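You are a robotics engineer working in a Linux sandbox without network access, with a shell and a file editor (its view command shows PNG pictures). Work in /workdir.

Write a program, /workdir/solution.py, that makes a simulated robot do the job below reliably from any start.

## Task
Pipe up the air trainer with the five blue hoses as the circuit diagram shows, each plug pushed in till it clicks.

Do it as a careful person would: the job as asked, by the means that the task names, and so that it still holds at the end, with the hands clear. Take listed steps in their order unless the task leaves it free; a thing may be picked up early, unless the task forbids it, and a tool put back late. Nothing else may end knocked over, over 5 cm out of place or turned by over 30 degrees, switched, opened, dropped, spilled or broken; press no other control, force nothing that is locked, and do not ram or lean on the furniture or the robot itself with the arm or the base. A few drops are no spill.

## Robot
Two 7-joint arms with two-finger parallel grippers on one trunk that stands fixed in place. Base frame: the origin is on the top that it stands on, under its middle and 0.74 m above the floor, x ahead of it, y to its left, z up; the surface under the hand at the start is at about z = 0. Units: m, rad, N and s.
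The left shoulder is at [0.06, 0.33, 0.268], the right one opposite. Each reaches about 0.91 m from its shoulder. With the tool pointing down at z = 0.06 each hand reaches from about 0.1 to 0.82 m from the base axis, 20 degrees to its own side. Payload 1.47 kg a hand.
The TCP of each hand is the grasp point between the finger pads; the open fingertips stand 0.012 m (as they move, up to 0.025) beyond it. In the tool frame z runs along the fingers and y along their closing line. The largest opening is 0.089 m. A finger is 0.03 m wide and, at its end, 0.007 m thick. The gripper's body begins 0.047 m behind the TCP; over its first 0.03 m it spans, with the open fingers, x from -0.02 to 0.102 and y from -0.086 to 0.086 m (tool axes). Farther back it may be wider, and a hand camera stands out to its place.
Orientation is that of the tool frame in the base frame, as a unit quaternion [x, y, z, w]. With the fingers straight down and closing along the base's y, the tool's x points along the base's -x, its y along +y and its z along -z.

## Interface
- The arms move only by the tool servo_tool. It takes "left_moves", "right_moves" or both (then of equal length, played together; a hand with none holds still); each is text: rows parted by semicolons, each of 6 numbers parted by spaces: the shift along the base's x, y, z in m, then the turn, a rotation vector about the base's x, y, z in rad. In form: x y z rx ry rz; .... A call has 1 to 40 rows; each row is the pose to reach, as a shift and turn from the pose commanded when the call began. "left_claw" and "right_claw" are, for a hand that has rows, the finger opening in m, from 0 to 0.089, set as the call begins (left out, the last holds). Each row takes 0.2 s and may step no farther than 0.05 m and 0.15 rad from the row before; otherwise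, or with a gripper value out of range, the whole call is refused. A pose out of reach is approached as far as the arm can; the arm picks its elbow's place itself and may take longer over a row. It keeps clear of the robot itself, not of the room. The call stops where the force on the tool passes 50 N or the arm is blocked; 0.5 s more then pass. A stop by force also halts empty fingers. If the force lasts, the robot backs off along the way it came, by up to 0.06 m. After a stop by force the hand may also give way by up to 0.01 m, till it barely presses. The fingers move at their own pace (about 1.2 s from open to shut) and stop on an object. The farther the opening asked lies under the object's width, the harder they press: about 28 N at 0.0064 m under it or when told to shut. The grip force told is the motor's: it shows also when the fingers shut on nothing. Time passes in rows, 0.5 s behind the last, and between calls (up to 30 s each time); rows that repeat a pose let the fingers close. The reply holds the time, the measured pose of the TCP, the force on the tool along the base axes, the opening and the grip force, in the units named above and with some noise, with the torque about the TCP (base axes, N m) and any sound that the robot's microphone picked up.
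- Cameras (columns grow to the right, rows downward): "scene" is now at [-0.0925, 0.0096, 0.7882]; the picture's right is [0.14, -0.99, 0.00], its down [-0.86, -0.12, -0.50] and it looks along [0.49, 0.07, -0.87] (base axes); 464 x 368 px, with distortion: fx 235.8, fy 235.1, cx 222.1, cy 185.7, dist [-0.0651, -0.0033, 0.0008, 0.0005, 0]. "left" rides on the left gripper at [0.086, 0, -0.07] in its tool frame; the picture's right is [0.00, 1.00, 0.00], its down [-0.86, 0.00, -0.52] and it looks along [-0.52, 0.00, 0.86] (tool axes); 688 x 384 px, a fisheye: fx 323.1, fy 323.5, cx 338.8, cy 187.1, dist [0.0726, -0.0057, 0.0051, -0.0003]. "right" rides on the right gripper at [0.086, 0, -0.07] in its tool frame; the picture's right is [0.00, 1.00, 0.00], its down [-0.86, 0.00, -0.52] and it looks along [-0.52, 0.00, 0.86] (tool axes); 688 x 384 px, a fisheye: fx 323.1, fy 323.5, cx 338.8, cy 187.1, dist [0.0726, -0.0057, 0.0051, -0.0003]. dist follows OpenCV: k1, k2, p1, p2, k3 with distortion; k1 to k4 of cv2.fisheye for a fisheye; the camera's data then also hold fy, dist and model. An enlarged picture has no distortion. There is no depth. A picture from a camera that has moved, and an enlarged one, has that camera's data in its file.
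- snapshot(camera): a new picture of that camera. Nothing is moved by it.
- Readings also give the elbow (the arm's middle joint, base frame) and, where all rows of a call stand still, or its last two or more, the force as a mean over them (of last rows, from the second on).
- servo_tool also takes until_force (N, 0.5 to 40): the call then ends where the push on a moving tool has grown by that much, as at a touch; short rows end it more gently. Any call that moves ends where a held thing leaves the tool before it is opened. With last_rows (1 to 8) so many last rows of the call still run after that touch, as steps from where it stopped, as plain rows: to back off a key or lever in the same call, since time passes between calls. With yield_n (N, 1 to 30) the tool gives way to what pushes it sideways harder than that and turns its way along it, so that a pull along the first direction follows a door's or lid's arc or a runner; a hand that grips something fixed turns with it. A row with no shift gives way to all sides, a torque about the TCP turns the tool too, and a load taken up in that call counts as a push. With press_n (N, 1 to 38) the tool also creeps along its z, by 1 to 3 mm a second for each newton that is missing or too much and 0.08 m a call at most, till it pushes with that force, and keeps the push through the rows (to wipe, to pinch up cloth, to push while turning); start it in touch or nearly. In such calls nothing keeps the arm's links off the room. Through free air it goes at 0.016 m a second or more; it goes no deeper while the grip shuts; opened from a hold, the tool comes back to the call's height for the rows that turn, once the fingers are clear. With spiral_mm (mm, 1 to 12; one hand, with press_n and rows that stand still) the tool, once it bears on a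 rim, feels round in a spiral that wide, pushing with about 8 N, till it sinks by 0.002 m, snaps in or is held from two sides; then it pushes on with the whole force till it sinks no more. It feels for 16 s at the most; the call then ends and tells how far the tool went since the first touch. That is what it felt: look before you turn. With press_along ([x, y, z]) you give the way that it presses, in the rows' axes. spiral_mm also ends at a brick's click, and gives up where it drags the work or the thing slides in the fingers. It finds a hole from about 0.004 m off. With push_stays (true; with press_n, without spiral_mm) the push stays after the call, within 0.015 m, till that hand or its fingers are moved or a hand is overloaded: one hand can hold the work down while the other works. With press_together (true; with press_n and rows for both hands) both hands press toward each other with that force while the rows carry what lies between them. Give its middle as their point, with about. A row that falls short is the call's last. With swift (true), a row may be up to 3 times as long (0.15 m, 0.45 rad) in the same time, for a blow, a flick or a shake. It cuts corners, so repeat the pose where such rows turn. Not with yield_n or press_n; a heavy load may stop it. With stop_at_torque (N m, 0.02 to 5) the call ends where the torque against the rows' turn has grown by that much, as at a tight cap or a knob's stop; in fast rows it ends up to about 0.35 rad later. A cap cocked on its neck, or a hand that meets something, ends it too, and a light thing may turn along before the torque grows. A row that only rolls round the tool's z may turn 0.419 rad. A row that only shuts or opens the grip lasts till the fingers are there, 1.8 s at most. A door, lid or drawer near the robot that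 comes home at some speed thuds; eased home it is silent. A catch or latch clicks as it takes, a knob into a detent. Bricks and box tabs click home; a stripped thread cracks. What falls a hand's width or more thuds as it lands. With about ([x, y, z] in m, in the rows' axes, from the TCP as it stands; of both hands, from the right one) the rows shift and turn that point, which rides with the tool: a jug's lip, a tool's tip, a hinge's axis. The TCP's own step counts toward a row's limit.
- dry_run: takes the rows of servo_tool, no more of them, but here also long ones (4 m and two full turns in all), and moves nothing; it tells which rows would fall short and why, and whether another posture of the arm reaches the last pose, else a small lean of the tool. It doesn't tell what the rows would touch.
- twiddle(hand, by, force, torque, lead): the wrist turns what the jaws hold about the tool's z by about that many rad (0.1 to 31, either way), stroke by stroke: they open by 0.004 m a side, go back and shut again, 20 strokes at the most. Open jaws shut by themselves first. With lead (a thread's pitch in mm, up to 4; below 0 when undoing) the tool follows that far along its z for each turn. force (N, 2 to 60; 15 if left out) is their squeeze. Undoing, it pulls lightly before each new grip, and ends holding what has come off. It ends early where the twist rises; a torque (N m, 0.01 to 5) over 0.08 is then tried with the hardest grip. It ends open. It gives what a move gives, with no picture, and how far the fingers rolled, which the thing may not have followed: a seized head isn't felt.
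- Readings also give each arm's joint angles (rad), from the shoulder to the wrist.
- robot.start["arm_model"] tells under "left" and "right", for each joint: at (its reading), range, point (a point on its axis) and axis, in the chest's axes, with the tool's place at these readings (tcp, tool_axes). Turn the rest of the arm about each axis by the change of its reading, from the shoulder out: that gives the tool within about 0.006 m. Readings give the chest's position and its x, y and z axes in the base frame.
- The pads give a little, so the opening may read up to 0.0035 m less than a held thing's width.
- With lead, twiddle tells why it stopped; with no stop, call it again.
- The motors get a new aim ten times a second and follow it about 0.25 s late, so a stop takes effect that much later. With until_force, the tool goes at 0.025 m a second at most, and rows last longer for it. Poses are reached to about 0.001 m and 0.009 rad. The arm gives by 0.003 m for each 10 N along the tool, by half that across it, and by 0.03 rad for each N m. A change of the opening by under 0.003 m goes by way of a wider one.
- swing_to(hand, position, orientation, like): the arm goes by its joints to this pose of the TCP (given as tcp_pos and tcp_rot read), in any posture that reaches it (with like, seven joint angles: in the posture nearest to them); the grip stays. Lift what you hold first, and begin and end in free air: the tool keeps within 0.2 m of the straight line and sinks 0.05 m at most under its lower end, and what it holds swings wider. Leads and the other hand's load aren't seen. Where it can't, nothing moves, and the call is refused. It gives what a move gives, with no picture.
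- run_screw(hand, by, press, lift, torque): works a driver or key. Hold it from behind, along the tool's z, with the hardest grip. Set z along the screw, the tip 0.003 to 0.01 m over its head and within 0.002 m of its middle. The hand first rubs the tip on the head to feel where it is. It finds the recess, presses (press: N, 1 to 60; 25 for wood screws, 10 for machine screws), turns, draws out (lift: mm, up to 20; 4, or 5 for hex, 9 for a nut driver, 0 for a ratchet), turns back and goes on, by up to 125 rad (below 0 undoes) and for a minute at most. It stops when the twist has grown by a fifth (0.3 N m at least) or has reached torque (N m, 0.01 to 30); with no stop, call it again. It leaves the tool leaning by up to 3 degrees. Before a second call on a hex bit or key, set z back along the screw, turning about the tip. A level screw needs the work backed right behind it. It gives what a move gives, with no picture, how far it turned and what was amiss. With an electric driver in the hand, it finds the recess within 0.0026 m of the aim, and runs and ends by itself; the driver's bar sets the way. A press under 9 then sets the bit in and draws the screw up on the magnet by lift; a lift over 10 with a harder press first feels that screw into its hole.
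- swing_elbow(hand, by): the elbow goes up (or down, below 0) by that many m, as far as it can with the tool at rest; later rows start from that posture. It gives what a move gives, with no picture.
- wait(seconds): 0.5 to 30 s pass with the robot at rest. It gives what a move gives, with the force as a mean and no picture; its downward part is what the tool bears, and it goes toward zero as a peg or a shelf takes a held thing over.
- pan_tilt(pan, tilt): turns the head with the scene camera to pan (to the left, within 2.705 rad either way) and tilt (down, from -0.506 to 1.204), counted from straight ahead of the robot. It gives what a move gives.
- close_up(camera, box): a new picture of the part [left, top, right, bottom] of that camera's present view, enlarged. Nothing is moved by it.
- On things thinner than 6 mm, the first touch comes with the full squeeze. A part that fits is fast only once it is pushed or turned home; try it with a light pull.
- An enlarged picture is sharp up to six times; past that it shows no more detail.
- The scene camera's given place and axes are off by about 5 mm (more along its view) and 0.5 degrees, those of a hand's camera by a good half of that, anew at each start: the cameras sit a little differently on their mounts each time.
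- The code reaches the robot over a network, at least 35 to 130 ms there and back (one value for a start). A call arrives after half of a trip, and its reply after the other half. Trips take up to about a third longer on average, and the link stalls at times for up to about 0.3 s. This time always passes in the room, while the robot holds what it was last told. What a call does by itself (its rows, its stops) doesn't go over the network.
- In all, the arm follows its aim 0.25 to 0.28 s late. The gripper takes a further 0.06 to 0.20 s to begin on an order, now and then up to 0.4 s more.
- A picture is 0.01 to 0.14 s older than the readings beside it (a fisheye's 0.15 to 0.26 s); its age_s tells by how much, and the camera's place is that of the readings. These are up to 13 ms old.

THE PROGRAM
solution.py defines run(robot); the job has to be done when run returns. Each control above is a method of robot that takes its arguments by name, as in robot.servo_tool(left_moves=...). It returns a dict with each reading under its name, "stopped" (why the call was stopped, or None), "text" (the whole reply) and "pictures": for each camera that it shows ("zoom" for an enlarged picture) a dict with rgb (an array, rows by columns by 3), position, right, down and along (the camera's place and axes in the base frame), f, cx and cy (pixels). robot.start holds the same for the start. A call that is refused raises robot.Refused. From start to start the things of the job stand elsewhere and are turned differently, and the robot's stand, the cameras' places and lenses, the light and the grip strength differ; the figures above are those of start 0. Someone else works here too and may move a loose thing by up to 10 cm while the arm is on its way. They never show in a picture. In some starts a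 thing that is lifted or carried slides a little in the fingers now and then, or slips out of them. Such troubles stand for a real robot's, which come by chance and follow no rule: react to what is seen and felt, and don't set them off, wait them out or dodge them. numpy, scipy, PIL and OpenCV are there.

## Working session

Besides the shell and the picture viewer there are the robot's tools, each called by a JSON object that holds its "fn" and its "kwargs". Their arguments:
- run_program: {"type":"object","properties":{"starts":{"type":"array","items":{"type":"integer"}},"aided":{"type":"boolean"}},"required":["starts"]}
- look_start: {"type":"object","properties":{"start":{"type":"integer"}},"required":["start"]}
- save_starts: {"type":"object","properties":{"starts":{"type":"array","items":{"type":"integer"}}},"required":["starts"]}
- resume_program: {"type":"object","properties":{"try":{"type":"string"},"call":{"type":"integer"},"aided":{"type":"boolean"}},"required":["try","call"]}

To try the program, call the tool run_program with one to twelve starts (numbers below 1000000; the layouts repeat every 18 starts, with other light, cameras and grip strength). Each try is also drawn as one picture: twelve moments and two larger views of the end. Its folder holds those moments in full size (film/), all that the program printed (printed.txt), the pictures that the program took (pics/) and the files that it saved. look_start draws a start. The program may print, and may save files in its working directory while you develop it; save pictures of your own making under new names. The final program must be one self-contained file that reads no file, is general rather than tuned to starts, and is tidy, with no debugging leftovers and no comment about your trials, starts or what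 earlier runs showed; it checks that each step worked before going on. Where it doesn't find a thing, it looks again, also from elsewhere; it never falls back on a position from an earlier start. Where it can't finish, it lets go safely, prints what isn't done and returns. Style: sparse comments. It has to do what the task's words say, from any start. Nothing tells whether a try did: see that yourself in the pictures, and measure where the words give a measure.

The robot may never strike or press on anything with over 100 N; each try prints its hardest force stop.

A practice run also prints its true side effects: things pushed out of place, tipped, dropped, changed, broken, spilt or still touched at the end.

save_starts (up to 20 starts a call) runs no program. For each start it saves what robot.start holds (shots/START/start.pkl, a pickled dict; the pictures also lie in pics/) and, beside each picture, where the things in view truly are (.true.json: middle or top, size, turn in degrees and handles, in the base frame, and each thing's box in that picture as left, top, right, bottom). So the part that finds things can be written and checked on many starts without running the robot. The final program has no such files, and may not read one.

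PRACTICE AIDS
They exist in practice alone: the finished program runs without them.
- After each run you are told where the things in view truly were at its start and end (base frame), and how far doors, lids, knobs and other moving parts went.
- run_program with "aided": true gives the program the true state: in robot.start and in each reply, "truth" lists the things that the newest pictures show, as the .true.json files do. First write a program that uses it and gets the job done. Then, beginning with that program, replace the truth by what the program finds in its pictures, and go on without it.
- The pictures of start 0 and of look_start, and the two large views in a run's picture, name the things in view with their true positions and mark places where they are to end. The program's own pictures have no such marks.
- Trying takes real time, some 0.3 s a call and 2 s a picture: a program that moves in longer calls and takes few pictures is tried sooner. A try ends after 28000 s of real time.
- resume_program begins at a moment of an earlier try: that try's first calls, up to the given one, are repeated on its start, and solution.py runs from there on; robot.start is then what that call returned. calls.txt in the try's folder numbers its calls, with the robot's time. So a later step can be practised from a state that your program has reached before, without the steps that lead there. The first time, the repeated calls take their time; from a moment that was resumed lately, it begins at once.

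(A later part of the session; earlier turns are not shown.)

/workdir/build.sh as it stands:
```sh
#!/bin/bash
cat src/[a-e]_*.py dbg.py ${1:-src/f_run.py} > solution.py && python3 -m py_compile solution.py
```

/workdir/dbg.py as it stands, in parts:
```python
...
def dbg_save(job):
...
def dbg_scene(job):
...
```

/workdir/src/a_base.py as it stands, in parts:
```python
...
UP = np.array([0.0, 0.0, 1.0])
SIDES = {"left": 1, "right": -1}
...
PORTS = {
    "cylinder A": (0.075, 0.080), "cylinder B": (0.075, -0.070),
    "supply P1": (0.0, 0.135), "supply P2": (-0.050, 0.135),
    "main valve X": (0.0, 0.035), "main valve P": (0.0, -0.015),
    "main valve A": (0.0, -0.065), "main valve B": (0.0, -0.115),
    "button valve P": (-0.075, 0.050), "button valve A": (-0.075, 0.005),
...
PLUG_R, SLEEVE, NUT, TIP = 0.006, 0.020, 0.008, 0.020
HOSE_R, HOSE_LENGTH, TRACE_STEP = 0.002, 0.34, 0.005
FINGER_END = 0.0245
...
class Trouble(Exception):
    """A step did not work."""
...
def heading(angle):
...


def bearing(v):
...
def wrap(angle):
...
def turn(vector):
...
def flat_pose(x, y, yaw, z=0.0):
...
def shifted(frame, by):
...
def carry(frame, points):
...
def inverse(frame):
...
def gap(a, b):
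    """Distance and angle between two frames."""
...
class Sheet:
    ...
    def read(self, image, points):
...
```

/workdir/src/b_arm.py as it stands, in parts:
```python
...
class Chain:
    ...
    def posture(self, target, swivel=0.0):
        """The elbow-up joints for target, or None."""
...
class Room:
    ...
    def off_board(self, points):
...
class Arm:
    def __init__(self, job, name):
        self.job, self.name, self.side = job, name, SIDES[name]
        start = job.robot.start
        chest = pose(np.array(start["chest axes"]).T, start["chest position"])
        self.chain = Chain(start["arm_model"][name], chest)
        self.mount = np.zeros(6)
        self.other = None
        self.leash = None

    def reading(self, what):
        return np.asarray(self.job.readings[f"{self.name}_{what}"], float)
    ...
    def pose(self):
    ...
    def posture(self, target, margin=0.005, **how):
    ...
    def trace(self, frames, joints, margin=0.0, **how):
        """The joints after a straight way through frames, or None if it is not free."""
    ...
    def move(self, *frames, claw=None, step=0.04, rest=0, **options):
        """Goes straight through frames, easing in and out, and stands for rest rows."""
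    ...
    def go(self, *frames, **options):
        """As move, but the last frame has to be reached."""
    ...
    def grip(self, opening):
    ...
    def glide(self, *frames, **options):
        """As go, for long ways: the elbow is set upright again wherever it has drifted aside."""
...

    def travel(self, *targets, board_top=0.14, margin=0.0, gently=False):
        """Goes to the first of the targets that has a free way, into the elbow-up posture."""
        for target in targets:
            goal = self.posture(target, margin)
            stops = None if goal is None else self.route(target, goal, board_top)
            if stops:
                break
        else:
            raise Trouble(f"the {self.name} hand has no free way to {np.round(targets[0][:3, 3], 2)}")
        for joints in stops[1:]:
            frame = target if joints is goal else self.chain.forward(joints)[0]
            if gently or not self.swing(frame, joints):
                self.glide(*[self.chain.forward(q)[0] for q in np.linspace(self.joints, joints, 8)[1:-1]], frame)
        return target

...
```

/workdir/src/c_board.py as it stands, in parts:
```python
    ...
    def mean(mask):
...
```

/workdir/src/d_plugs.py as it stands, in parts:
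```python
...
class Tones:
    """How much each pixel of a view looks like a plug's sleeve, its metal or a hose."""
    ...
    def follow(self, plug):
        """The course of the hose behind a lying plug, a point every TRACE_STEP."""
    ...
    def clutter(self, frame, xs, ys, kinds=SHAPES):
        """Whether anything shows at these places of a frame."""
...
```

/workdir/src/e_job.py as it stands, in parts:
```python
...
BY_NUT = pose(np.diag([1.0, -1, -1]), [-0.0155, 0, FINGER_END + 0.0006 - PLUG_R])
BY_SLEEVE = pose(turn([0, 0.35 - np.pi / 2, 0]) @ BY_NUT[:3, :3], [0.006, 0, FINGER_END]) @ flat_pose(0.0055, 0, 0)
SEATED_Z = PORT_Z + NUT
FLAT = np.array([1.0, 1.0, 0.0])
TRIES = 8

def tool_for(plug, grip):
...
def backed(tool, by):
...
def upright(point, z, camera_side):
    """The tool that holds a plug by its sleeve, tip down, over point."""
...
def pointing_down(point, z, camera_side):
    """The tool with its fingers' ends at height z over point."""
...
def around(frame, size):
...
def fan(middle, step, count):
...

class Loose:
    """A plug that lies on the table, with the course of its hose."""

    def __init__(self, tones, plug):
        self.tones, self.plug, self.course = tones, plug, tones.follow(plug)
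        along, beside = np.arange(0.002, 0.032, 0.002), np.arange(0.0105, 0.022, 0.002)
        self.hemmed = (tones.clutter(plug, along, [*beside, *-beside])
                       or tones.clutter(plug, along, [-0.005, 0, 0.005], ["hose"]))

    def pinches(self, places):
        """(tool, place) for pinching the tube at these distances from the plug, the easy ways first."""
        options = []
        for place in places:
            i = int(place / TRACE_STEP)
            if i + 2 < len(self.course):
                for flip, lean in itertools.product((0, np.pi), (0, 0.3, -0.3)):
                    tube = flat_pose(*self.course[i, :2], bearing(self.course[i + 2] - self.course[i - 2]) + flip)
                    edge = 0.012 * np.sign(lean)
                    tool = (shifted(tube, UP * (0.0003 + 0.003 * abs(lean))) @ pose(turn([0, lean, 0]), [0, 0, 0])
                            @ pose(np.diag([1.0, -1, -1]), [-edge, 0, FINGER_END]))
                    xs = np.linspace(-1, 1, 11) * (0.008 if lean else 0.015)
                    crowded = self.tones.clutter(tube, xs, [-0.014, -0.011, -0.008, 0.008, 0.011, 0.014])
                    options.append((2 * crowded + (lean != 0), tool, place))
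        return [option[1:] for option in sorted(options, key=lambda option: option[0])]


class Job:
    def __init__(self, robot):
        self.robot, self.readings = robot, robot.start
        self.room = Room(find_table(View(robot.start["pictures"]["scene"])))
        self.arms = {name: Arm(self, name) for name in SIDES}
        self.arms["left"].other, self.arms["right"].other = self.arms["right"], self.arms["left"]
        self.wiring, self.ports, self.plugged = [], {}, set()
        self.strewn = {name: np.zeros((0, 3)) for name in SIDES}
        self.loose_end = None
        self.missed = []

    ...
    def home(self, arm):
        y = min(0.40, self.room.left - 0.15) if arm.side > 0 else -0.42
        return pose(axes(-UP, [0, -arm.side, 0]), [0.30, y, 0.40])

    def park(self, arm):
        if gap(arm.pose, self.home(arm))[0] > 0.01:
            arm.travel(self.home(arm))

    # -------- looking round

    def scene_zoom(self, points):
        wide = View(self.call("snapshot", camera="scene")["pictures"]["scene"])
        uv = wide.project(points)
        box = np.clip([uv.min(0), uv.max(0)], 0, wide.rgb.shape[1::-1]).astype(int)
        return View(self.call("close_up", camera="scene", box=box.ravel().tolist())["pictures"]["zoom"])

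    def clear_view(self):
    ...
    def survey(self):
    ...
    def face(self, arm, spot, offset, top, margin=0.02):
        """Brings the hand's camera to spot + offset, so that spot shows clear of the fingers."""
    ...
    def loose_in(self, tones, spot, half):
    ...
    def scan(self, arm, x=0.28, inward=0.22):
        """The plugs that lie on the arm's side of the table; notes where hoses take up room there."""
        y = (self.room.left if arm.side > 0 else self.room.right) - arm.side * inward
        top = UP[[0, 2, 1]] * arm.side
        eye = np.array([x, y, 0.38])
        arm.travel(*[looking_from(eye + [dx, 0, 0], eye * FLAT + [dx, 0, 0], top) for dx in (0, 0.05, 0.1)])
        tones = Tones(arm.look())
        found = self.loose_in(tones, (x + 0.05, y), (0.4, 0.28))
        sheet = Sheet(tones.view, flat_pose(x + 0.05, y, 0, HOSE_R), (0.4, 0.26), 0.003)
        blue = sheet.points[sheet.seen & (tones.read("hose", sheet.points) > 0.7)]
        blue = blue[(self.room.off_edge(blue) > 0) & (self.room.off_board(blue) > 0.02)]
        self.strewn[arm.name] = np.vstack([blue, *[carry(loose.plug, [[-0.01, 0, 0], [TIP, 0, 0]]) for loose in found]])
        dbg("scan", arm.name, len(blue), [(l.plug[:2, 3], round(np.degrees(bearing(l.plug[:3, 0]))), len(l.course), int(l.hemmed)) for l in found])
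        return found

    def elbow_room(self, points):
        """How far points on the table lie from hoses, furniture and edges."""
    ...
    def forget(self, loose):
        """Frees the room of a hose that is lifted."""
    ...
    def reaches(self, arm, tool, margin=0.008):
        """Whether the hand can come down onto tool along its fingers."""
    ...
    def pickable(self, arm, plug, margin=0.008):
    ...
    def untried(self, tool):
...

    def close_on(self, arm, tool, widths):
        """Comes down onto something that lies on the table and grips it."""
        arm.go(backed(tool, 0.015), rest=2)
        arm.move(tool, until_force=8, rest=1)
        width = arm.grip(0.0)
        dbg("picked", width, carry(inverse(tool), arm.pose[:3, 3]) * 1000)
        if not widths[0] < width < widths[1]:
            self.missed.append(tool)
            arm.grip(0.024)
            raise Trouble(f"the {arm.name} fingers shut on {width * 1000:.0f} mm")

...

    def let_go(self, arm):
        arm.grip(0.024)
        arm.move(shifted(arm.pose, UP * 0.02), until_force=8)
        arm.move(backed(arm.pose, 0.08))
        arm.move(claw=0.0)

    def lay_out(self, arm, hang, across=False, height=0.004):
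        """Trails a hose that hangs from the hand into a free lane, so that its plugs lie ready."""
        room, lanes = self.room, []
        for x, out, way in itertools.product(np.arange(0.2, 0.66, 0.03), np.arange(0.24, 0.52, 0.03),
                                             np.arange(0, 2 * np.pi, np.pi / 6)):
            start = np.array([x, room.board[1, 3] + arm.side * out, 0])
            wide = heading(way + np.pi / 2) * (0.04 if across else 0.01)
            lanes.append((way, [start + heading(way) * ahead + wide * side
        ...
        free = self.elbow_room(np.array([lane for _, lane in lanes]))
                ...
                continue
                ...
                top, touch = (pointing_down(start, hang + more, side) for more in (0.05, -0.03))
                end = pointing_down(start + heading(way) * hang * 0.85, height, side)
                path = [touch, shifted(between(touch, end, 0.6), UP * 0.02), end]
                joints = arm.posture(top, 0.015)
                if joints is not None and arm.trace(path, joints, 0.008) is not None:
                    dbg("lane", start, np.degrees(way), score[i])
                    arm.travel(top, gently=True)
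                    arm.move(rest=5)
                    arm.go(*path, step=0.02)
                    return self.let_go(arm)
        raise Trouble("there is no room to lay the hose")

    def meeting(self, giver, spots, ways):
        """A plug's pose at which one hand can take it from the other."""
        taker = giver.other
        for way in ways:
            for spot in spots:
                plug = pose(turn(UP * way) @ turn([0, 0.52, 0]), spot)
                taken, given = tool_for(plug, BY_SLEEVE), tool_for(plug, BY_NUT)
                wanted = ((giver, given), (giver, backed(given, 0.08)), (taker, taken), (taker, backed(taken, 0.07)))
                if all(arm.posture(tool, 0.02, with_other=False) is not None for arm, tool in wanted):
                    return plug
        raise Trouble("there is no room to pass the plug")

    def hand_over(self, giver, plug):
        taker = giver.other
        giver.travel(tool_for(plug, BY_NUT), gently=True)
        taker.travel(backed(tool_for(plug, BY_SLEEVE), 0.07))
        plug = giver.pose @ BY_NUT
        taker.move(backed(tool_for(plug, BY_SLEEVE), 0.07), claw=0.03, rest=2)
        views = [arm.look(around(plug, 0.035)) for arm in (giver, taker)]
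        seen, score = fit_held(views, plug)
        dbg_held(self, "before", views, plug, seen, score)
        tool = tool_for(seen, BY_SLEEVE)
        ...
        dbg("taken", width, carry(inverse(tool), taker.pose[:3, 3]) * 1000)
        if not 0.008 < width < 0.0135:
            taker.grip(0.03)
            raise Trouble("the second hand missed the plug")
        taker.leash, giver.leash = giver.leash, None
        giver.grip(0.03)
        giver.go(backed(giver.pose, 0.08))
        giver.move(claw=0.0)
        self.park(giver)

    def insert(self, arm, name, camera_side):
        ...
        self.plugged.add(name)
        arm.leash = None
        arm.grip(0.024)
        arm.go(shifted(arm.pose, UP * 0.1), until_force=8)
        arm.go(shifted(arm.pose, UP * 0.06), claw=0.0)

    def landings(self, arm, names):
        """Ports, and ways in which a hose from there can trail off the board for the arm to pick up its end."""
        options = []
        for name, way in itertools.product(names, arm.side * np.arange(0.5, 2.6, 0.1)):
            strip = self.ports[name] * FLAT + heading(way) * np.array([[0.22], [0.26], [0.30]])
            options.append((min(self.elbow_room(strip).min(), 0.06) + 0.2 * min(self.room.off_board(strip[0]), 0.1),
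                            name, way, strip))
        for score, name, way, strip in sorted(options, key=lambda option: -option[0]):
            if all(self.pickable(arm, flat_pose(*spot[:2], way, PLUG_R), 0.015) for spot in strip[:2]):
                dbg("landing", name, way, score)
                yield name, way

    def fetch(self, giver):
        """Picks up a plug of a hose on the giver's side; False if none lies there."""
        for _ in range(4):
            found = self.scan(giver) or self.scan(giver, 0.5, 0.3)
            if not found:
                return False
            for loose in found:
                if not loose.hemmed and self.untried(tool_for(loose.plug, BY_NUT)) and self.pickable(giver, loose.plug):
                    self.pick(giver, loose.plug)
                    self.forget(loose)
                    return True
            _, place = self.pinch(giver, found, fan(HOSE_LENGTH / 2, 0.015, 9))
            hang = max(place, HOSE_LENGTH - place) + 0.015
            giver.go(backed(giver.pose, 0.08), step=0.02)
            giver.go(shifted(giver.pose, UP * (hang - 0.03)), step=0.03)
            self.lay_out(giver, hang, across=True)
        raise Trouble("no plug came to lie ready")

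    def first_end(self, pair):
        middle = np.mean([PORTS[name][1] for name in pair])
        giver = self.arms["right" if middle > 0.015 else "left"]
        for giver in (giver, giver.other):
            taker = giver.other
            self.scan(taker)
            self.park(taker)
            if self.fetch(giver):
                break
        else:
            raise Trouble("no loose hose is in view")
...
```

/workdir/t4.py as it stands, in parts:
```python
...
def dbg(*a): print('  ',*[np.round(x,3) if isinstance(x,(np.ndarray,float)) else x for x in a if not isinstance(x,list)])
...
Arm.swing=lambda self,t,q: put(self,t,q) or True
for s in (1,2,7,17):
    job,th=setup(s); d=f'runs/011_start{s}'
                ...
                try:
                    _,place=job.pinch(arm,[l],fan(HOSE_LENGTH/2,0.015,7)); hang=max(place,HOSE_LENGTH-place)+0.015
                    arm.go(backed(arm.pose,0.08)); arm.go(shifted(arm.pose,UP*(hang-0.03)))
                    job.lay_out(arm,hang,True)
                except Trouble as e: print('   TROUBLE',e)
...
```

```bash
cd /workdir && python3 - <<'E'
s=open('src/e_job.py').read()
def rep(a,b,n=1):
    global s
    assert s.count(a)>=1,a
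    s=s.replace(a,b)
def between(a,b,new):
    global s
    i=s.index(a); j=s.index(b,i) if b else len(s)
    s=s[:i]+new+s[j:]

between('class Loose:','class Job:','''class Loose:
    """A plug that lies on the table, with the course of its hose."""

    def __init__(self, tones, plug):
        self.tones, self.plug, self.course = tones, plug, tones.follow(plug)
        self.whole = abs(len(self.course) * TRACE_STEP - HOSE_LENGTH) < 0.02
        along, beside = np.arange(0.002, 0.032, 0.002), np.arange(0.0105, 0.019, 0.002)
        self.hemmed = (tones.clutter(plug, along, [*beside, *-beside])
                       or tones.clutter(plug, along, [-0.005, 0, 0.005], ["hose"]))

    def pinches(self, places):
        """(cost, tool, plug) for pinching the tube at these distances, with the plug as if the tube ran straight."""
        for place, flip, lean in itertools.product(places, (0, np.pi), (0, 0.3, -0.3)):
            i = int(place / TRACE_STEP)
            if i + 2 < len(self.course):
                tube = flat_pose(*self.course[i, :2], bearing(self.course[i - 2] - self.course[i + 2]))
                tool = (shifted(tube, UP * (0.0003 + 0.003 * abs(lean))) @ flat_pose(0, 0, flip)
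                        @ pose(turn([0, lean, 0]), [0, 0, 0])
                        @ pose(BY_NUT[:3, :3], [-0.012 * np.sign(lean), 0, FINGER_END]))
                xs = np.linspace(-1, 1, 11) * (0.008 if lean else 0.015)
                crowded = self.tones.clutter(tube, xs, [-0.014, -0.011, -0.008, 0.008, 0.011, 0.014])
                cost = 3 * crowded + 2 * (lean != 0) + (not self.whole) + 10 * abs(place - places[0])
                yield cost, tool, tube @ flat_pose(place + SLEEVE, 0, 0)


''')
rep('''        self.loose_end = None
''','''        self.stock = dict.fromkeys(SIDES, 1)
        self.anchor, self.loose_end = None, None
''')
between('    def park(self, arm):','    # -------- looking round','''    def park(self, arm):
        home = self.home(arm)
        if gap(arm.pose, home)[0] > 0.01:
            arm.travel(home, *[shifted(home, [x, y * arm.side, z]) for z in (0, 0.12) for x in (0, -0.08, 0.1)
                               for y in (0.07, 0.14)])

''')
rep('''        dbg("scan", arm.name''','''        self.stock[arm.name] = len(found)
        dbg("scan", arm.name''')
between('    def close_on(self','    def let_go(self','''    def close_on(self, arm, tool, plug, least):
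        """Comes down onto a hose that lies on the table and grips it."""
        arm.go(backed(tool, 0.015), rest=2)
        arm.move(tool, until_force=8, rest=1)
        short = gap(arm.pose, tool)[0]
        width = arm.grip(0.0) if short < 0.005 else 0.0
        dbg("picked", width, short, carry(inverse(tool), arm.pose[:3, 3]) * 1000)
        if not least < width < 0.0135:
            self.missed.append(tool)
            raise Trouble(f"the {arm.name} fingers missed the hose")
        arm.held = inverse(tool) @ plug

    def pick(self, arm, found):
        """Grips one of the plugs found by its nut; False if none lies ready for that."""
        for loose in sorted(found, key=lambda loose: (loose.hemmed, not loose.whole)):
            tool = tool_for(loose.plug, BY_NUT)
            if not self.untried(tool) or not self.reaches(arm, tool):
                continue
            arm.travel(backed(tool, 0.08))
            arm.move(backed(tool, 0.08), claw=0.024, rest=1)
            seen = [near for near in self.loose_in(Tones(arm.look(around(loose.plug, 0.07))), tool[:3, 3], (0.05, 0.05))
                    if gap(near.plug, loose.plug)[0] < 0.012 and gap(near.plug, loose.plug)[1] < 0.4]
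            dbg("pick", arm.name, loose.plug[:2, 3], [(n.plug[:2, 3], np.degrees(bearing(n.plug[:3, 0])), n.hemmed) for n in seen])
            if seen and not seen[0].hemmed:
                self.close_on(arm, tool_for(seen[0].plug, BY_NUT), seen[0].plug, 0.008)
                self.forget(loose)
                return True
            self.missed.append(tool)
            if not seen:
                raise Trouble("the plug is no longer where it was seen")
        return False

    def pinch(self, arm, found, places):
        """Grips the tube of one of the hoses found and lifts it a little."""
        options = [(*option, loose) for loose in found for option in loose.pinches(places)]
        for cost, tool, plug, loose in sorted(options, key=lambda option: option[0]):
            if self.untried(tool) and self.reaches(arm, tool, 0.003):
                dbg("pinch", arm.name, tool[:3, 3], tool[:3, 2], cost, gap(tool, plug)[0])
                arm.travel(backed(tool, 0.08))
                arm.move(backed(tool, 0.08), claw=0.016)
                self.close_on(arm, tool, plug, 0.0015)
                self.forget(loose)
                return arm.go(backed(tool, 0.06), step=0.02)
        raise Trouble("no hose lies within reach")

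    def lift(self, arm, height):
        """Raises the fingers to height, and away from the table's edges."""
        room, here = self.room, arm.pose[:3, 3]
        to = np.clip(here, [0.22, room.right + 0.15, height + FINGER_END], [0.55, room.left - 0.15, 1])
        arm.glide(shifted(arm.pose, UP * min(to[2] - here[2], 0.08)), shifted(arm.pose, to - here), step=0.03)

''')
rep('''    def let_go(self, arm):
        arm.grip(0.024)
''','''    def let_go(self, arm):
        arm.held = arm.leash = None
        arm.grip(0.03)
''')
between('    def lay_out(self','        room, lanes','''    def lay_out(self, arm):
        """Trails a hose that the hand holds into a free lane, so that its plugs lie ready."""
        place = max(abs(arm.held[0, 3]) - SLEEVE, 0)
        hang, across = max(place, HOSE_LENGTH - place) + 0.015, place > 0.05
        self.lift(arm, hang + 0.03)
''')
rep('''                end = pointing_down(start + heading(way) * hang * 0.85, height, side)
''','''                end = pointing_down(start + heading(way) * hang * 0.85, 0.03, side)
''')
rep('''                    arm.go(*path, step=0.02)
                    return self.let_go(arm)
        raise Trouble("there is no room to lay the hose")
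''','''                    arm.go(*path, step=0.02)
                    return self.set_down(arm)
        raise Trouble("there is no room to lay the hose")

    def lay_beside(self, arm):
        """Lays the end of the half-plugged hose that the hand holds beside the trainer."""
        anchor, out = self.ports[self.anchor], 0.27 - abs(arm.held[0, 3])
        arm.leash = anchor + UP * 0.04
        for _, way in itertools.chain(self.landings(arm, [self.anchor]), self.landings(arm.other, [self.anchor])):
            side = way if arm.held[0, 0] > 0 else way + np.pi
            path = [pointing_down(anchor + heading(way) * far, z, side)
                    for far, z in ((out - 0.05, 0.17), (out, 0.1), (out, 0.035))]
            joints = arm.posture(path[0], 0.01)
            if joints is not None and arm.trace(path, joints) is not None:
                arm.go(shifted(arm.pose, UP * max(0.15 - arm.pose[2, 3], 0)), step=0.02)
                arm.travel(path[0], gently=True)
                arm.go(*path, step=0.02)
                self.loose_end = anchor * FLAT + heading(way) * 0.26
                return self.set_down(arm)
        raise Trouble("there is no room to lay the hose's loose end")

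    def set_down(self, arm):
        arm.move(shifted(arm.pose, UP * (FINGER_END + 0.003 - arm.pose[2, 3])), until_force=4, step=0.004)
        self.let_go(arm)
''')
rep('''        if not 0.008 < width < 0.0135:
            taker.grip(0.03)
            raise Trouble("the second hand missed the plug")
        taker.leash, giver.leash = giver.leash, None
        giver.grip(0.03)
        giver.go(backed(giver.pose, 0.08))
        giver.move(claw=0.0)
        self.park(giver)
''','''        if not 0.008 < width < 0.0135:
            raise Trouble("the second hand missed the plug")
        taker.held, taker.leash, giver.held, giver.leash = BY_SLEEVE, giver.leash, None, None
        giver.grip(0.03)
        giver.go(backed(giver.pose, 0.08))
        giver.move(claw=0.0)
        self.park(giver)
''')
rep('''        arm.leash = None
        arm.grip(0.024)
''','''        self.anchor = name if self.anchor is None else None
        arm.held = arm.leash = None
        arm.grip(0.024)
''')
between('    def landings(self',None,'''    def landings(self, arm, names):
        """Ports, and ways in which a hose from there can trail off the board for the arm to pick up its end."""
        options = []
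        for name, way in itertools.product(names, arm.side * np.arange(0.5, 2.8, 0.1)):
            strip = self.ports[name] * FLAT + heading(way) * np.array([[0.22], [0.25], [0.29]])
            off = self.room.off_board(strip[0])
            if off > 0.03:
                options.append((min(self.elbow_room(strip).min(), 0.06) + 0.2 * min(off, 0.1), name, way, strip))
        for score, name, way, strip in sorted(options, key=lambda option: -option[0]):
            if all(self.pickable(arm, flat_pose(*spot[:2], way, PLUG_R), 0.015) for spot in strip[:2]):
                dbg("landing", name, way, score)
                yield name, way

    def fetch(self, giver):
        """Picks up a plug of a hose on the giver's side; False if none lies there."""
        for _ in range(4):
            found = self.scan(giver) or self.scan(giver, 0.5, 0.3)
            if not found:
                return False
            if self.pick(giver, found):
                self.stock[giver.name] -= 2
                return True
            self.pinch(giver, found, fan(HOSE_LENGTH / 2, 0.015, 9))
            self.lay_out(giver)
        raise Trouble("no plug came to lie ready")

    def first_end(self, pair):
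        middle = np.mean([PORTS[name][1] for name in pair])
        for giver in sorted(self.arms.values(), key=lambda arm: (self.stock[arm.name] <= 0, arm.side * middle)):
            taker = giver.other
            self.scan(taker)
            self.park(taker)
            if self.fetch(giver):
                break
            self.park(giver)
        else:
            raise Trouble("no loose hose is in view")
        self.lift(giver, HOSE_LENGTH + 0.04)
        for name, way in itertools.chain(self.landings(taker, pair), self.landings(giver, pair)):
            port = self.ports[name]
            path = [upright(port + heading(way) * out, z, way + np.pi)
                    for out, z in ((0.2, 0.42), (0.2, 0.27), (0.2, 0.23), (0.07, 0.15), (0, 0.13))]
            joints = taker.posture(path[0], 0.01, with_other=False)
            if joints is not None and taker.trace(path, joints, with_other=False) is not None:
                break
        else:
            raise Trouble("there is no room for the hose's loose end")
        y = np.clip(self.room.board[1, 3] + giver.side * 0.25, -0.25, 0.25)
        spots = [[x, y - giver.side * inward, z] for z in (0.5, 0.44) for inward in (0, 0.05, 0.1) for x in (0.33, 0.38)]
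        self.hand_over(giver, self.meeting(giver, spots, fan(giver.side * 1.4, 0.3, 2)))
        taker.travel(shifted(path[0], UP * 0.08), shifted(path[0], UP * 0.04), path[0], gently=True)
        taker.go(*path[:2], rest=4)
        taker.go(*path[2:], step=0.02)
        self.loose_end = port * FLAT + heading(way) * 0.26
        self.insert(taker, name, way + np.pi)

    def find_loose_end(self):
        """The half-plugged hose's other end, and the arm on its side."""
        anchor, middle = self.ports[self.anchor] * FLAT, self.room.board[1, 3]
        way = bearing(self.loose_end - anchor)
        for look, height in ((way, 0.3), (way + 1.2, 0.36), (way - 1.2, 0.36), (way + np.pi, 0.36)):
            spot = anchor + heading(look) * 0.19
            arm = self.arms["left" if spot[1] > middle else "right"]
            self.park(arm.other)
            self.face(arm, spot, UP * height, look - arm.side * np.pi / 2)
            found = [loose for loose in self.loose_in(Tones(arm.look()), spot, (0.25, 0.25))
                     if self.room.off_board(loose.course).min() == 0]
            if found:
                loose = min(found, key=lambda loose: np.linalg.norm(loose.plug[:3, 3] - self.loose_end))
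                dbg("loose end", len(found), np.linalg.norm((loose.plug[:3, 3] - anchor)[:2]), wrap(bearing(loose.plug[:3, 0]) - way))
                return loose, self.arms["left" if loose.plug[1, 3] > middle else "right"]
        raise Trouble("the hose's loose end is not in view")

    def second_end(self, name):
        anchor, port = self.ports[self.anchor], self.ports[name]
        for _ in range(3):
            loose, giver = self.find_loose_end()
            taker = giver.other
            self.park(taker)
            if self.pick(giver, [loose]):
                break
            self.pinch(giver, [loose], np.arange(0.03, 0.13, 0.01))
            self.lay_beside(giver)
        else:
            raise Trouble("the hose's loose end did not come to lie ready")
        way = bearing(loose.plug[:3, 3] - anchor)
        giver.go(shifted(giver.pose, UP * 0.12 - heading(way) * 0.02), step=0.03)
        giver.leash = anchor + UP * 0.04
        spots = [anchor * FLAT + heading(way) * out + UP * 0.22 for out in (0.18, 0.14, 0.1)]
        self.hand_over(giver, self.meeting(giver, spots, fan(way, 0.3, 3)))
        for side in fan(bearing(self.room.board[:3, 0]), 0.3, 8):
            above, seated = (upright(port, z, side) for z in (0.19, SEATED_Z))
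            joints = taker.posture(above, 0.015)
            if joints is not None and taker.trace([seated], joints, 0.005, board_top=0.04) is not None:
                break
        else:
            raise Trouble(f"{name} is out of reach")
        taker.travel(above, gently=True)
        self.insert(taker, name, side)

    def recover(self):
        """Puts down what is held and brings both hands clear."""
        for arm in sorted(self.arms.values(), key=lambda arm: arm.held is not None):
            if arm.held is not None and arm.width > 0.0015:
                self.lay_out(arm) if self.anchor is None else self.lay_beside(arm)
            elif gap(arm.pose, self.home(arm))[0] > 0.01:
                self.let_go(arm)
            self.park(arm)

    def connect(self, pair):
        for attempt in range(TRIES):
            try:
                if attempt:
                    self.recover()
                if not self.plugged & set(pair):
                    self.first_end(pair)
                for name in set(pair) - self.plugged:
                    self.second_end(name)
                return
            except Trouble as trouble:
                dbg("TROUBLE", trouble)
                print(f"{' - '.join(pair)}: {trouble}")
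        raise Trouble("too many tries failed")


''')
rep('TRIES = 8','TRIES = 4')
open('src/e_job.py','w').write(s)
s=open('src/b_arm.py').read()
rep("""        self.leash = None

""","""        self.held = None
        self.leash = None

""")
open('src/b_arm.py','w').write(s)
E
cat > exp.py <<'E'
def run(robot):
    job=Job(robot)
    job.survey(); dbg_save(job)
    try:
        for pair in sorted(job.wiring, key=lambda pair: np.add(*[PORTS[name] for name in pair]) @ [1, -0.1]):
            job.connect(pair)
            for arm in job.arms.values(): job.park(arm)
            dbg_scene(job)
    except Trouble as t:
        dbg("GIVE UP", t); print(t)
E
python3 - <<'E'
s=open('/workdir/t4.py').read()
s=s.replace("""                    _,place=job.pinch(arm,[l],fan(HOSE_LENGTH/2,0.015,7)); hang=max(place,HOSE_LENGTH-place)+0.015
                    arm.go(backed(arm.pose,0.08)); arm.go(shifted(arm.pose,UP*(hang-0.03)))
                    job.lay_out(arm,hang,True)""","""                    job.pinch(arm,[l],fan(HOSE_LENGTH/2,0.015,9)); job.lay_out(arm)""").replace("for s in (1,2,7,17)","for s in (7,17)")
open('/workdir/t4.py','w').write(s)
E
python3 t4.py | grep -v picked | head -70; ./build.sh exp.py
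```

```text
start 7
   scan left 296
left [0.164 0.457] -167  
   pinch left [0.33  0.5   0.025] [ 0.  0. -1.] 0.15 0.177
   lane [0.38  0.368 0.   ] 270.0 0.09
   t 1.2
left [0.176 0.427] -166  
   pinch left [0.341 0.486 0.025] [ 0.  0. -1.] 1.0 0.192
   lane [0.47  0.398 0.   ] 150.0 0.09
   t 1.4
left [0.125 0.521] 145  
   pinch left [0.269 0.467 0.025] [ 0.  0. -1.] 0.45 0.236
   lane [0.38  0.338 0.   ] 330.0 0.09
   t 1.1
left [0.148 0.55 ] 141  
   pinch left [0.268 0.469 0.025] [ 0.  0. -1.] 0.45 0.147
   lane [0.38  0.338 0.   ] 330.0 0.09
   t 1.1
   scan right 390
right [ 0.082 -0.421] 176  
   pinch right [ 0.255 -0.448  0.028] [ 0.014  0.295 -0.955] 2.0 0.188
   lane [ 0.32  -0.322  0.   ] 240.0 0.09
   TROUBLE unreachable
   t 3.0
right [ 0.45  -0.293] 84  
   pinch right [ 0.43  -0.45   0.025] [ 0.  0. -1.] 0.3 0.162
   lane [ 0.38  -0.472  0.   ] 90.0 0.09
   t 0.9
right [ 0.08  -0.458] 176  
   pinch right [ 0.255 -0.448  0.028] [ 0.021  0.295 -0.955] 2.0 0.196
   lane [ 0.32  -0.352  0.   ] 240.0 0.09
   t 1.9
right [ 0.486 -0.297] 83  
   pinch right [ 0.451 -0.467  0.025] [ 0.  0. -1.] 0.0 0.192
   lane [ 0.41  -0.442  0.   ] 30.0 0.09
   t 0.6
right [ 0.086 -0.546] 174  
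   pinch right [ 0.243 -0.56   0.025] [ 0.  0. -1.] 0.3 0.162
   lane [ 0.32  -0.292  0.   ] 270.0 0.072
   t 2.8
right [ 0.081 -0.582] 174  pickable
start 17
   scan left 272
left [0.157 0.522] -158  
   pinch left [0.301 0.452 0.025] [ 0.  0. -1.] 0.15 0.177
   lane [0.44  0.346 0.   ] 60.0 0.09
   t 0.8
left [0.234 0.546] -165 hemmed 
   TROUBLE no hose lies within reach
   t 2.5
left [0.171 0.489] -157  
   pinch left [0.302 0.452 0.025] [ 0.  0. -1.] 0.15 0.206
   lane [0.44  0.346 0.   ] 210.0 0.09
   t 2.4
left [0.244 0.511] -165 hemmed pickable
   scan right 454
right [ 0.279 -0.578] -162  pickable
right [ 0.459 -0.303] 89  
   pinch right [ 0.476 -0.478  0.025] [ 0.  0. -1.] 0.0 0.192
   lane [ 0.41  -0.374  0.   ] 330.0 0.09
   t 1.2
right [ 0.268 -0.543] -162  pickable
right [ 0.126 -0.41 ] -169  
   pinch right [ 0.291 -0.42   0.025] [ 0.  0. -1.] 0.3 0.221
   lane [ 0.32  -0.344  0.   ] 240.0 0.085
   t 3.4
right [ 0.133 -0.445] -169  
   pinch right [ 0.299 -0.41   0.025] [ 0.  0. -1.] 0.15 0.177
   lane [ 0.32  -0.344  0.   ] 240.0 0.089
   t 3.6
```

```bash
cd /workdir && python3 - <<'E'
s=open('src/e_job.py').read()
s=s.replace(', gently=True','').replace('fan(HOSE_LENGTH / 2, 0.015, 9)','fan(HOSE_LENGTH / 2, TRACE_STEP, 27)').replace('(0, 0.3, -0.3)','(0, 0.3, -0.3, 0.55, -0.55)').replace('2 * (lean != 0)','6 * abs(lean)').replace('i = int(place / TRACE_STEP)','i = round(place / TRACE_STEP)')
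open('src/e_job.py','w').write(s)
s=open('src/b_arm.py').read()
s=s.replace(', gently=False','').replace('if gently or not','if not')
open('src/b_arm.py','w').write(s)
E
sed -i 's/fan(HOSE_LENGTH\/2,0.015,9)/fan(HOSE_LENGTH\/2,0.005,27)/' t4.py; python3 t4.py | grep -v picked | grep -B3 -A2 -E "TROUBLE|0.234 0.546"; ./build.sh exp.py
```

```text
right [ 0.082 -0.421] 176  
   pinch right [ 0.255 -0.448  0.028] [ 0.014  0.295 -0.955] 1.8 0.188
   lane [ 0.32  -0.322  0.   ] 240.0 0.09
   TROUBLE unreachable
   t 7.3
right [ 0.45  -0.293] 84  
--
right [ 0.086 -0.546] 174  
   pinch right [ 0.256 -0.58   0.025] [ 0.  0. -1.] 0.05 0.187
   lane [ 0.32  -0.322  0.   ] 240.0 0.076
   TROUBLE unreachable
   t 3.5
right [ 0.081 -0.582] 174  pickable
--
   pinch left [0.301 0.452 0.025] [ 0.  0. -1.] 0.15 0.177
   lane [0.44  0.346 0.   ] 60.0 0.09
   t 1.2
left [0.234 0.546] -165 hemmed 
   pinch left [0.408 0.567 0.029] [-0.039  0.521 -0.853] 3.35 0.2
   lane [0.47  0.406 0.   ] 210.0 0.09
```

```bash
cd /workdir && python3 - <<'E'
s=open('src/e_job.py').read()
a='''                if joints is not None and arm.trace(path, joints, 0.008) is not None:
                    dbg("lane"'''
assert a in s
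s=s.replace(a,'''                if joints is not None and arm.trace([*path, shifted(end, -UP * 0.03), top], joints, 0.005) is not None:
                    dbg("lane"''')
open('src/e_job.py','w').write(s)
E
python3 t4.py | grep -v picked | grep -B3 -A2 -E "TROUBLE"; ./build.sh exp.py
```

```text
(no output)
```

{"fn": "run_program", "kwargs": {"starts": [0,1,7,17,12,5], "aided": true}}

```text
start 0: the program ran to its end; ended at 189 s after 99 calls; force stops 0; side effects: none; picture: runs/019_start0/film.png
truly, at the start (base frame, m): air hose middle [0.314, 0.615, 0.003]; hose plug middle [0.211, 0.602, 0.006], turned 87.0 degrees; hose plug middle [0.213, 0.638, 0.006], turned -93.0 degrees; air hose middle [0.413, 0.539, 0.003]; hose plug middle [0.309, 0.538, 0.006], turned 81.0 degrees; hose plug middle [0.314, 0.573, 0.006], turned -99.0 degrees; air hose middle [0.345, -0.418, 0.003]; hose plug middle [0.238, -0.42, 0.006], turned 68.0 degrees; hose plug middle [0.252, -0.387, 0.006], turned -112.0 degrees; air hose middle [0.504, -0.419, 0.003]; hose plug middle [0.419, -0.479, 0.006], turned 115.0 degrees; hose plug middle [0.404, -0.446, 0.006], turned -67.0 degrees; air hose middle [0.582, -0.277, 0.003]; hose plug middle [0.602, -0.175, 0.006], turned -21.0 degrees; hose plug middle [0.635, -0.188, 0.006], turned 159.0 degrees; air trainer middle [0.329, 0.129, 0.029], turned -76.0 degrees
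truly, at the end (base frame, m): air hose middle [0.314, 0.615, 0.003]; hose plug middle [0.211, 0.602, 0.006], turned 87.0 degrees; hose plug middle [0.213, 0.638, 0.006], turned -93.0 degrees; air hose middle [0.413, 0.539, 0.003]; hose plug middle [0.309, 0.538, 0.006], turned 81.0 degrees; hose plug middle [0.314, 0.573, 0.006], turned -99.0 degrees; air hose middle [0.345, -0.416, 0.003]; hose plug middle [0.238, -0.42, 0.006], turned -111.0 degrees; hose plug middle [0.252, -0.387, 0.006], turned -112.0 degrees; air hose middle [0.299, 0.236, 0.055]; hose plug middle [0.244, 0.16, 0.066], turned 80.0 degrees; hose plug middle [0.207, 0.3, 0.007], turned -77.0 degrees; air hose middle [0.582, -0.277, 0.003]; hose plug middle [0.602, -0.175, 0.006], turned -21.0 degrees; hose plug middle [0.635, -0.188, 0.006], turned 159.0 degrees; air trainer middle [0.329, 0.129, 0.029], turned -76.0 degrees
truly, parts that move: red air button slides from 0 (shut) to 3 (open) mm: -0 at the start, -0 to -0 on the way, -0 at the end
supply P2 - button valve P: no hose lies within reach
supply P2 - button valve P: no hose lies within reach
supply P2 - button valve P: no hose lies within reach
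supply P2 - button valve P: no hose lies within reach
too many tries failed

start 1: the program ran to its end; ended at 1166 s after 643 calls; force stops 0; side effects: none; picture: runs/019_start1/film.png
truly, at the start (base frame, m): air hose middle [0.349, 0.512, 0.003]; hose plug middle [0.245, 0.52, 0.006], turned 75.0 degrees; hose plug middle [0.254, 0.555, 0.006], turned -105.0 degrees; air hose middle [0.425, 0.447, 0.003]; hose plug middle [0.324, 0.424, 0.006], turned 93.0 degrees; hose plug middle [0.322, 0.461, 0.006], turned -88.0 degrees; air hose middle [0.239, -0.537, 0.007]; hose plug middle [0.135, -0.531, 0.006], turned 72.0 degrees; hose plug middle [0.146, -0.497, 0.006], turned -107.0 degrees; air hose middle [0.303, -0.553, 0.003]; hose plug middle [0.206, -0.514, 0.006], turned 57.0 degrees; hose plug middle [0.225, -0.483, 0.006], turned -123.0 degrees; air hose middle [0.496, -0.352, 0.003]; hose plug middle [0.466, -0.252, 0.006], turned 7.0 degrees; hose plug middle [0.502, -0.248, 0.006], turned -173.0 degrees; circuit diagram middle [0.553, 0.002, 0.133], turned -92.0 degrees
truly, at the end (base frame, m): air hose middle [0.205, -0.116, 0.073]; hose plug middle [0.186, -0.099, 0.066], turned -79.0 degrees; hose plug middle [0.271, -0.08, 0.066], turned 128.0 degrees; air hose middle [0.253, 0.04, 0.103]; hose plug middle [0.319, 0.062, 0.066], turned -168.0 degrees; hose plug middle [0.202, -0.051, 0.066], turned -45.0 degrees; air hose middle [0.267, 0.074, 0.086]; hose plug middle [0.217, -0.004, 0.066], turned -139.0 degrees; hose plug middle [0.266, 0.138, 0.066], turned 40.0 degrees; air hose middle [0.185, 0.094, 0.109]; hose plug middle [0.153, 0.039, 0.066], turned 157.0 degrees; hose plug middle [0.233, 0.043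, 0.066], turned 70.0 degrees; air hose middle [0.185, 0.088, 0.072]; hose plug middle [0.218, 0.154, 0.066], turned 28.0 degrees; hose plug middle [0.167, 0.082, 0.067], turned 131.0 degrees
truly, parts that move: red air button slides from 0 (shut) to 3 (open) mm: -0 at the start, -0 to -0 on the way, -0 at the end
supply P2 - button valve P: the plug is no longer where it was seen
supply P2 - button valve P: the plug is no longer where it was seen
main valve X - button valve A: the right hand ended 0.180 m and 0.02 rad short (stopped in row 10 (right hand): the held thing left the tool; the commanded pose is now the measured one)
main valve X - button valve A: the plug is no longer where it was seen

start 7: the program ran to its end; ended at 215 s after 121 calls; force stops 0; side effects: none; picture: runs/019_start7/film.png
truly, at the start (base frame, m): air hose middle [0.221, 0.47, 0.003]; hose plug middle [0.128, 0.518, 0.006], turned 55.0 degrees; hose plug middle [0.15, 0.547, 0.006], turned 52.0 degrees; air hose middle [0.273, 0.466, 0.005]; hose plug middle [0.18, 0.424, 0.006], turned -75.0 degrees; hose plug middle [0.167, 0.455, 0.006], turned 90.0 degrees; air hose middle [0.184, -0.449, 0.003]; hose plug middle [0.08, -0.459, 0.006], turned 86.0 degrees; hose plug middle [0.083, -0.423, 0.006], turned -94.0 degrees; air hose middle [0.185, -0.579, 0.003]; hose plug middle [0.081, -0.584, 0.006], turned 83.0 degrees; hose plug middle [0.085, -0.548, 0.006], turned -97.0 degrees; air hose middle [0.461, -0.398, 0.003]; hose plug middle [0.453, -0.295, 0.006], turned -5.0 degrees; hose plug middle [0.489, -0.298, 0.006], turned 174.0 degrees; circuit diagram middle [0.503, -0.039, 0.133], turned -88.0 degrees
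truly, at the end (base frame, m): air hose middle [0.221, 0.47, 0.003]; hose plug middle [0.128, 0.518, 0.006], turned 55.0 degrees; hose plug middle [0.15, 0.547, 0.006], turned 52.0 degrees; air hose middle [0.273, 0.466, 0.005]; hose plug middle [0.18, 0.424, 0.006], turned -75.0 degrees; hose plug middle [0.167, 0.455, 0.006], turned 90.0 degrees; air hose middle [0.184, -0.449, 0.003]; hose plug middle [0.08, -0.459, 0.006], turned 86.0 degrees; hose plug middle [0.083, -0.423, 0.006], turned -94.0 degrees; air hose middle [0.239, 0.206, 0.057]; hose plug middle [0.181, 0.149, 0.066], turned 29.0 degrees; hose plug middle [0.34, 0.174, 0.005], turned 74.0 degrees; air hose middle [0.461, -0.398, 0.003]; hose plug middle [0.453, -0.295, 0.006], turned -5.0 degrees; hose plug middle [0.489, -0.298, 0.006], turned 174.0 degrees; circuit diagram middle [0.503, -0.039, 0.133], turned -88.0 degrees
truly, parts that move: red air button slides from 0 (shut) to 3 (open) mm: -0 at the start, -0 to -0 on the way, -0 at the end
supply P2 - button valve P: the left hand has no free way to [0.04 0.01 0.27]
supply P2 - button valve P: the left hand has no free way to [0.04 0.01 0.27]
supply P2 - button valve P: the left fingers missed the hose
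supply P2 - button valve P: the left hand has no free way to [0.04 0.01 0.27]
too many tries failed

start 17: the program ran to its end; ended at 259 s after 120 calls; force stops 0; side effects: ac hose b is still touched; picture: runs/019_start17/film.png
truly, at the start (base frame, m): air hose middle [0.335, 0.557, 0.003]; hose plug middle [0.241, 0.513, 0.006], turned -76.0 degrees; hose plug middle [0.231, 0.547, 0.006], turned -75.0 degrees; air hose middle [0.253, 0.492, 0.003]; hose plug middle [0.168, 0.49, 0.006], turned 113.0 degrees; hose plug middle [0.154, 0.523, 0.006], turned -66.0 degrees; air hose middle [0.228, -0.409, 0.003]; hose plug middle [0.131, -0.447, 0.006], turned 101.0 degrees; hose plug middle [0.124, -0.411, 0.006], turned -79.0 degrees; air hose middle [0.369, -0.532, 0.003]; hose plug middle [0.277, -0.58, 0.006], turned 107.0 degrees; hose plug middle [0.266, -0.545, 0.006], turned -73.0 degrees; air hose middle [0.475, -0.406, 0.003]; hose plug middle [0.456, -0.304, 0.006], turned 1.0 degrees; hose plug middle [0.492, -0.303, 0.006], turned -180.0 degrees; circuit diagram middle [0.504, 0.006, 0.133], turned -88.0 degrees
truly, at the end (base frame, m): air hose middle [0.335, 0.557, 0.003]; hose plug middle [0.241, 0.513, 0.006], turned -76.0 degrees; hose plug middle [0.231, 0.547, 0.006], turned -75.0 degrees; air hose middle [0.253, 0.492, 0.003]; hose plug middle [0.168, 0.49, 0.006], turned 113.0 degrees; hose plug middle [0.154, 0.523, 0.006], turned -66.0 degrees; air hose middle [0.226, -0.401, 0.003]; hose plug middle [0.131, -0.447, 0.006], turned 106.0 degrees; hose plug middle [0.124, -0.411, 0.006], turned -76.0 degrees; air hose middle [0.44, -0.398, 0.249]; hose plug middle [0.438, -0.392, 0.061], turned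 -75.0 degrees; hose plug middle [0.495, -0.443, 0.387], turned -162.0 degrees; air hose middle [0.486, -0.407, 0.003]; hose plug middle [0.456, -0.306, 0.006], turned 10.0 degrees; hose plug middle [0.492, -0.303, 0.006], turned -177.0 degrees
truly, parts that move: red air button slides from 0 (shut) to 3 (open) mm: -0 at the start, -0 to -0 on the way, -0 at the end
supply P2 - button valve P: there is no room for the hose's loose end
supply P2 - button valve P: there is no room for the hose's loose end
supply P2 - button valve P: there is no room for the hose's loose end
supply P2 - button valve P: there is no room for the hose's loose end
too many tries failed

start 12: the program ran to its end; ended at 697 s after 368 calls; force stops 0; side effects: none; picture: runs/019_start12/film.png
truly, at the start (base frame, m): air hose middle [0.463, 0.453, 0.003]; hose plug middle [0.359, 0.461, 0.006], turned 76.0 degrees; hose plug middle [0.368, 0.496, 0.006], turned -105.0 degrees; air hose middle [0.37, 0.394, 0.003]; hose plug middle [0.269, 0.419, 0.006], turned 67.0 degrees; hose plug middle [0.283, 0.452, 0.006], turned -114.0 degrees; air hose middle [0.291, -0.494, 0.005]; hose plug middle [0.186, -0.515, 0.006], turned -88.0 degrees; hose plug middle [0.194, -0.436, 0.006], turned -111.0 degrees; air hose middle [0.281, -0.531, 0.003]; hose plug middle [0.211, -0.605, 0.006], turned 121.0 degrees; hose plug middle [0.178, -0.568, 0.006], turned -61.0 degrees; air hose middle [0.569, -0.502, 0.003]; hose plug middle [0.504, -0.421, 0.006], turned 29.0 degrees; hose plug middle [0.535, -0.404, 0.006], turned -151.0 degrees; air trainer middle [0.327, -0.03, 0.029], turned -105.0 degrees
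truly, at the end (base frame, m): air hose middle [0.463, 0.456, 0.003]; hose plug middle [0.359, 0.461, 0.006], turned 76.0 degrees; hose plug middle [0.368, 0.496, 0.006], turned -104.0 degrees; air hose middle [0.37, -0.159, 0.055]; hose plug middle [0.283, -0.23, 0.007], turned 86.0 degrees; hose plug middle [0.31, -0.093, 0.066], turned -86.0 degrees; air hose middle [0.372, 0.039, 0.089]; hose plug middle [0.363, 0.101, 0.066], turned -128.0 degrees; hose plug middle [0.323, -0.044, 0.066], turned 45.0 degrees; air hose middle [0.278, 0.049, 0.126]; hose plug middle [0.256, -0.005, 0.066], turned -166.0 degrees; hose plug middle [0.336, 0.004, 0.066], turned 75.0 degrees; air hose middle [0.336, 0.091, 0.103]; hose plug middle [0.268, 0.039, 0.066], turned -166.0 degrees; hose plug middle [0.314, 0.114, 0.066], turned 46.0 degrees; red air button middle [0.234, -0.066, 0.052], slid to -0.0 (shut 0.0, open 0.003)
truly, parts that move: red air button slides from 0 (shut) to 3 (open) mm: -0 at the start, -0 to -0 on the way, -0 at the end
cylinder A - main valve A: no hose lies within reach
cylinder A - main valve A: no hose lies within reach
cylinder A - main valve A: no hose lies within reach
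cylinder A - main valve A: no hose lies within reach
too many tries failed

start 5: the program ran to its end; ended at 1046 s after 571 calls; force stops 0; side effects: none; picture: runs/019_start5/film.png
truly, at the start (base frame, m): air hose middle [0.438, 0.543, 0.003]; hose plug middle [0.335, 0.527, 0.006], turned 89.0 degrees; hose plug middle [0.335, 0.563, 0.006], turned -91.0 degrees; air hose middle [0.421, 0.468, 0.003]; hose plug middle [0.32, 0.444, 0.006], turned 94.0 degrees; hose plug middle [0.318, 0.48, 0.006], turned -86.0 degrees; air hose middle [0.233, -0.552, 0.003]; hose plug middle [0.13, -0.538, 0.006], turned 72.0 degrees; hose plug middle [0.141, -0.503, 0.006], turned -108.0 degrees; air hose middle [0.415, -0.599, 0.002]; hose plug middle [0.315, -0.584, 0.006], turned 80.0 degrees; hose plug middle [0.321, -0.548, 0.006], turned 72.0 degrees; air hose middle [0.52, -0.367, 0.003]; hose plug middle [0.497, -0.265, 0.006], turned 3.0 degrees; hose plug middle [0.533, -0.264, 0.006], turned -178.0 degrees; circuit diagram middle [0.56, -0.001, 0.133], turned -91.0 degrees
truly, at the end (base frame, m): air hose middle [0.233, -0.179, 0.074]; hose plug middle [0.214, -0.161, 0.066], turned -48.0 degrees; hose plug middle [0.299, -0.14, 0.066], turned 139.0 degrees; air hose middle [0.27, -0.02, 0.12]; hose plug middle [0.344, 0.003, 0.066], turned -168.0 degrees; hose plug middle [0.229, -0.113, 0.066], turned -40.0 degrees; air hose middle [0.297, 0.016, 0.095]; hose plug middle [0.244, -0.065, 0.066], turned -165.0 degrees; hose plug middle [0.289, 0.078, 0.066], turned 58.0 degrees; air hose middle [0.204, 0.016, 0.104]; hose plug middle [0.259, -0.018, 0.066], turned 75.0 degrees; hose plug middle [0.178, -0.024, 0.066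], turned 133.0 degrees; air hose middle [0.216, 0.03, 0.072]; hose plug middle [0.192, 0.019, 0.066], turned -54.0 degrees; hose plug middle [0.241, 0.092, 0.066], turned -136.0 degrees
truly, parts that move: red air button slides from 0 (shut) to 3 (open) mm: -0 at the start, -0 to -0 on the way, -0 at the end
supply P1 - main valve P: the plug is no longer where it was seen
supply P1 - main valve P: the plug is no longer where it was seen
```

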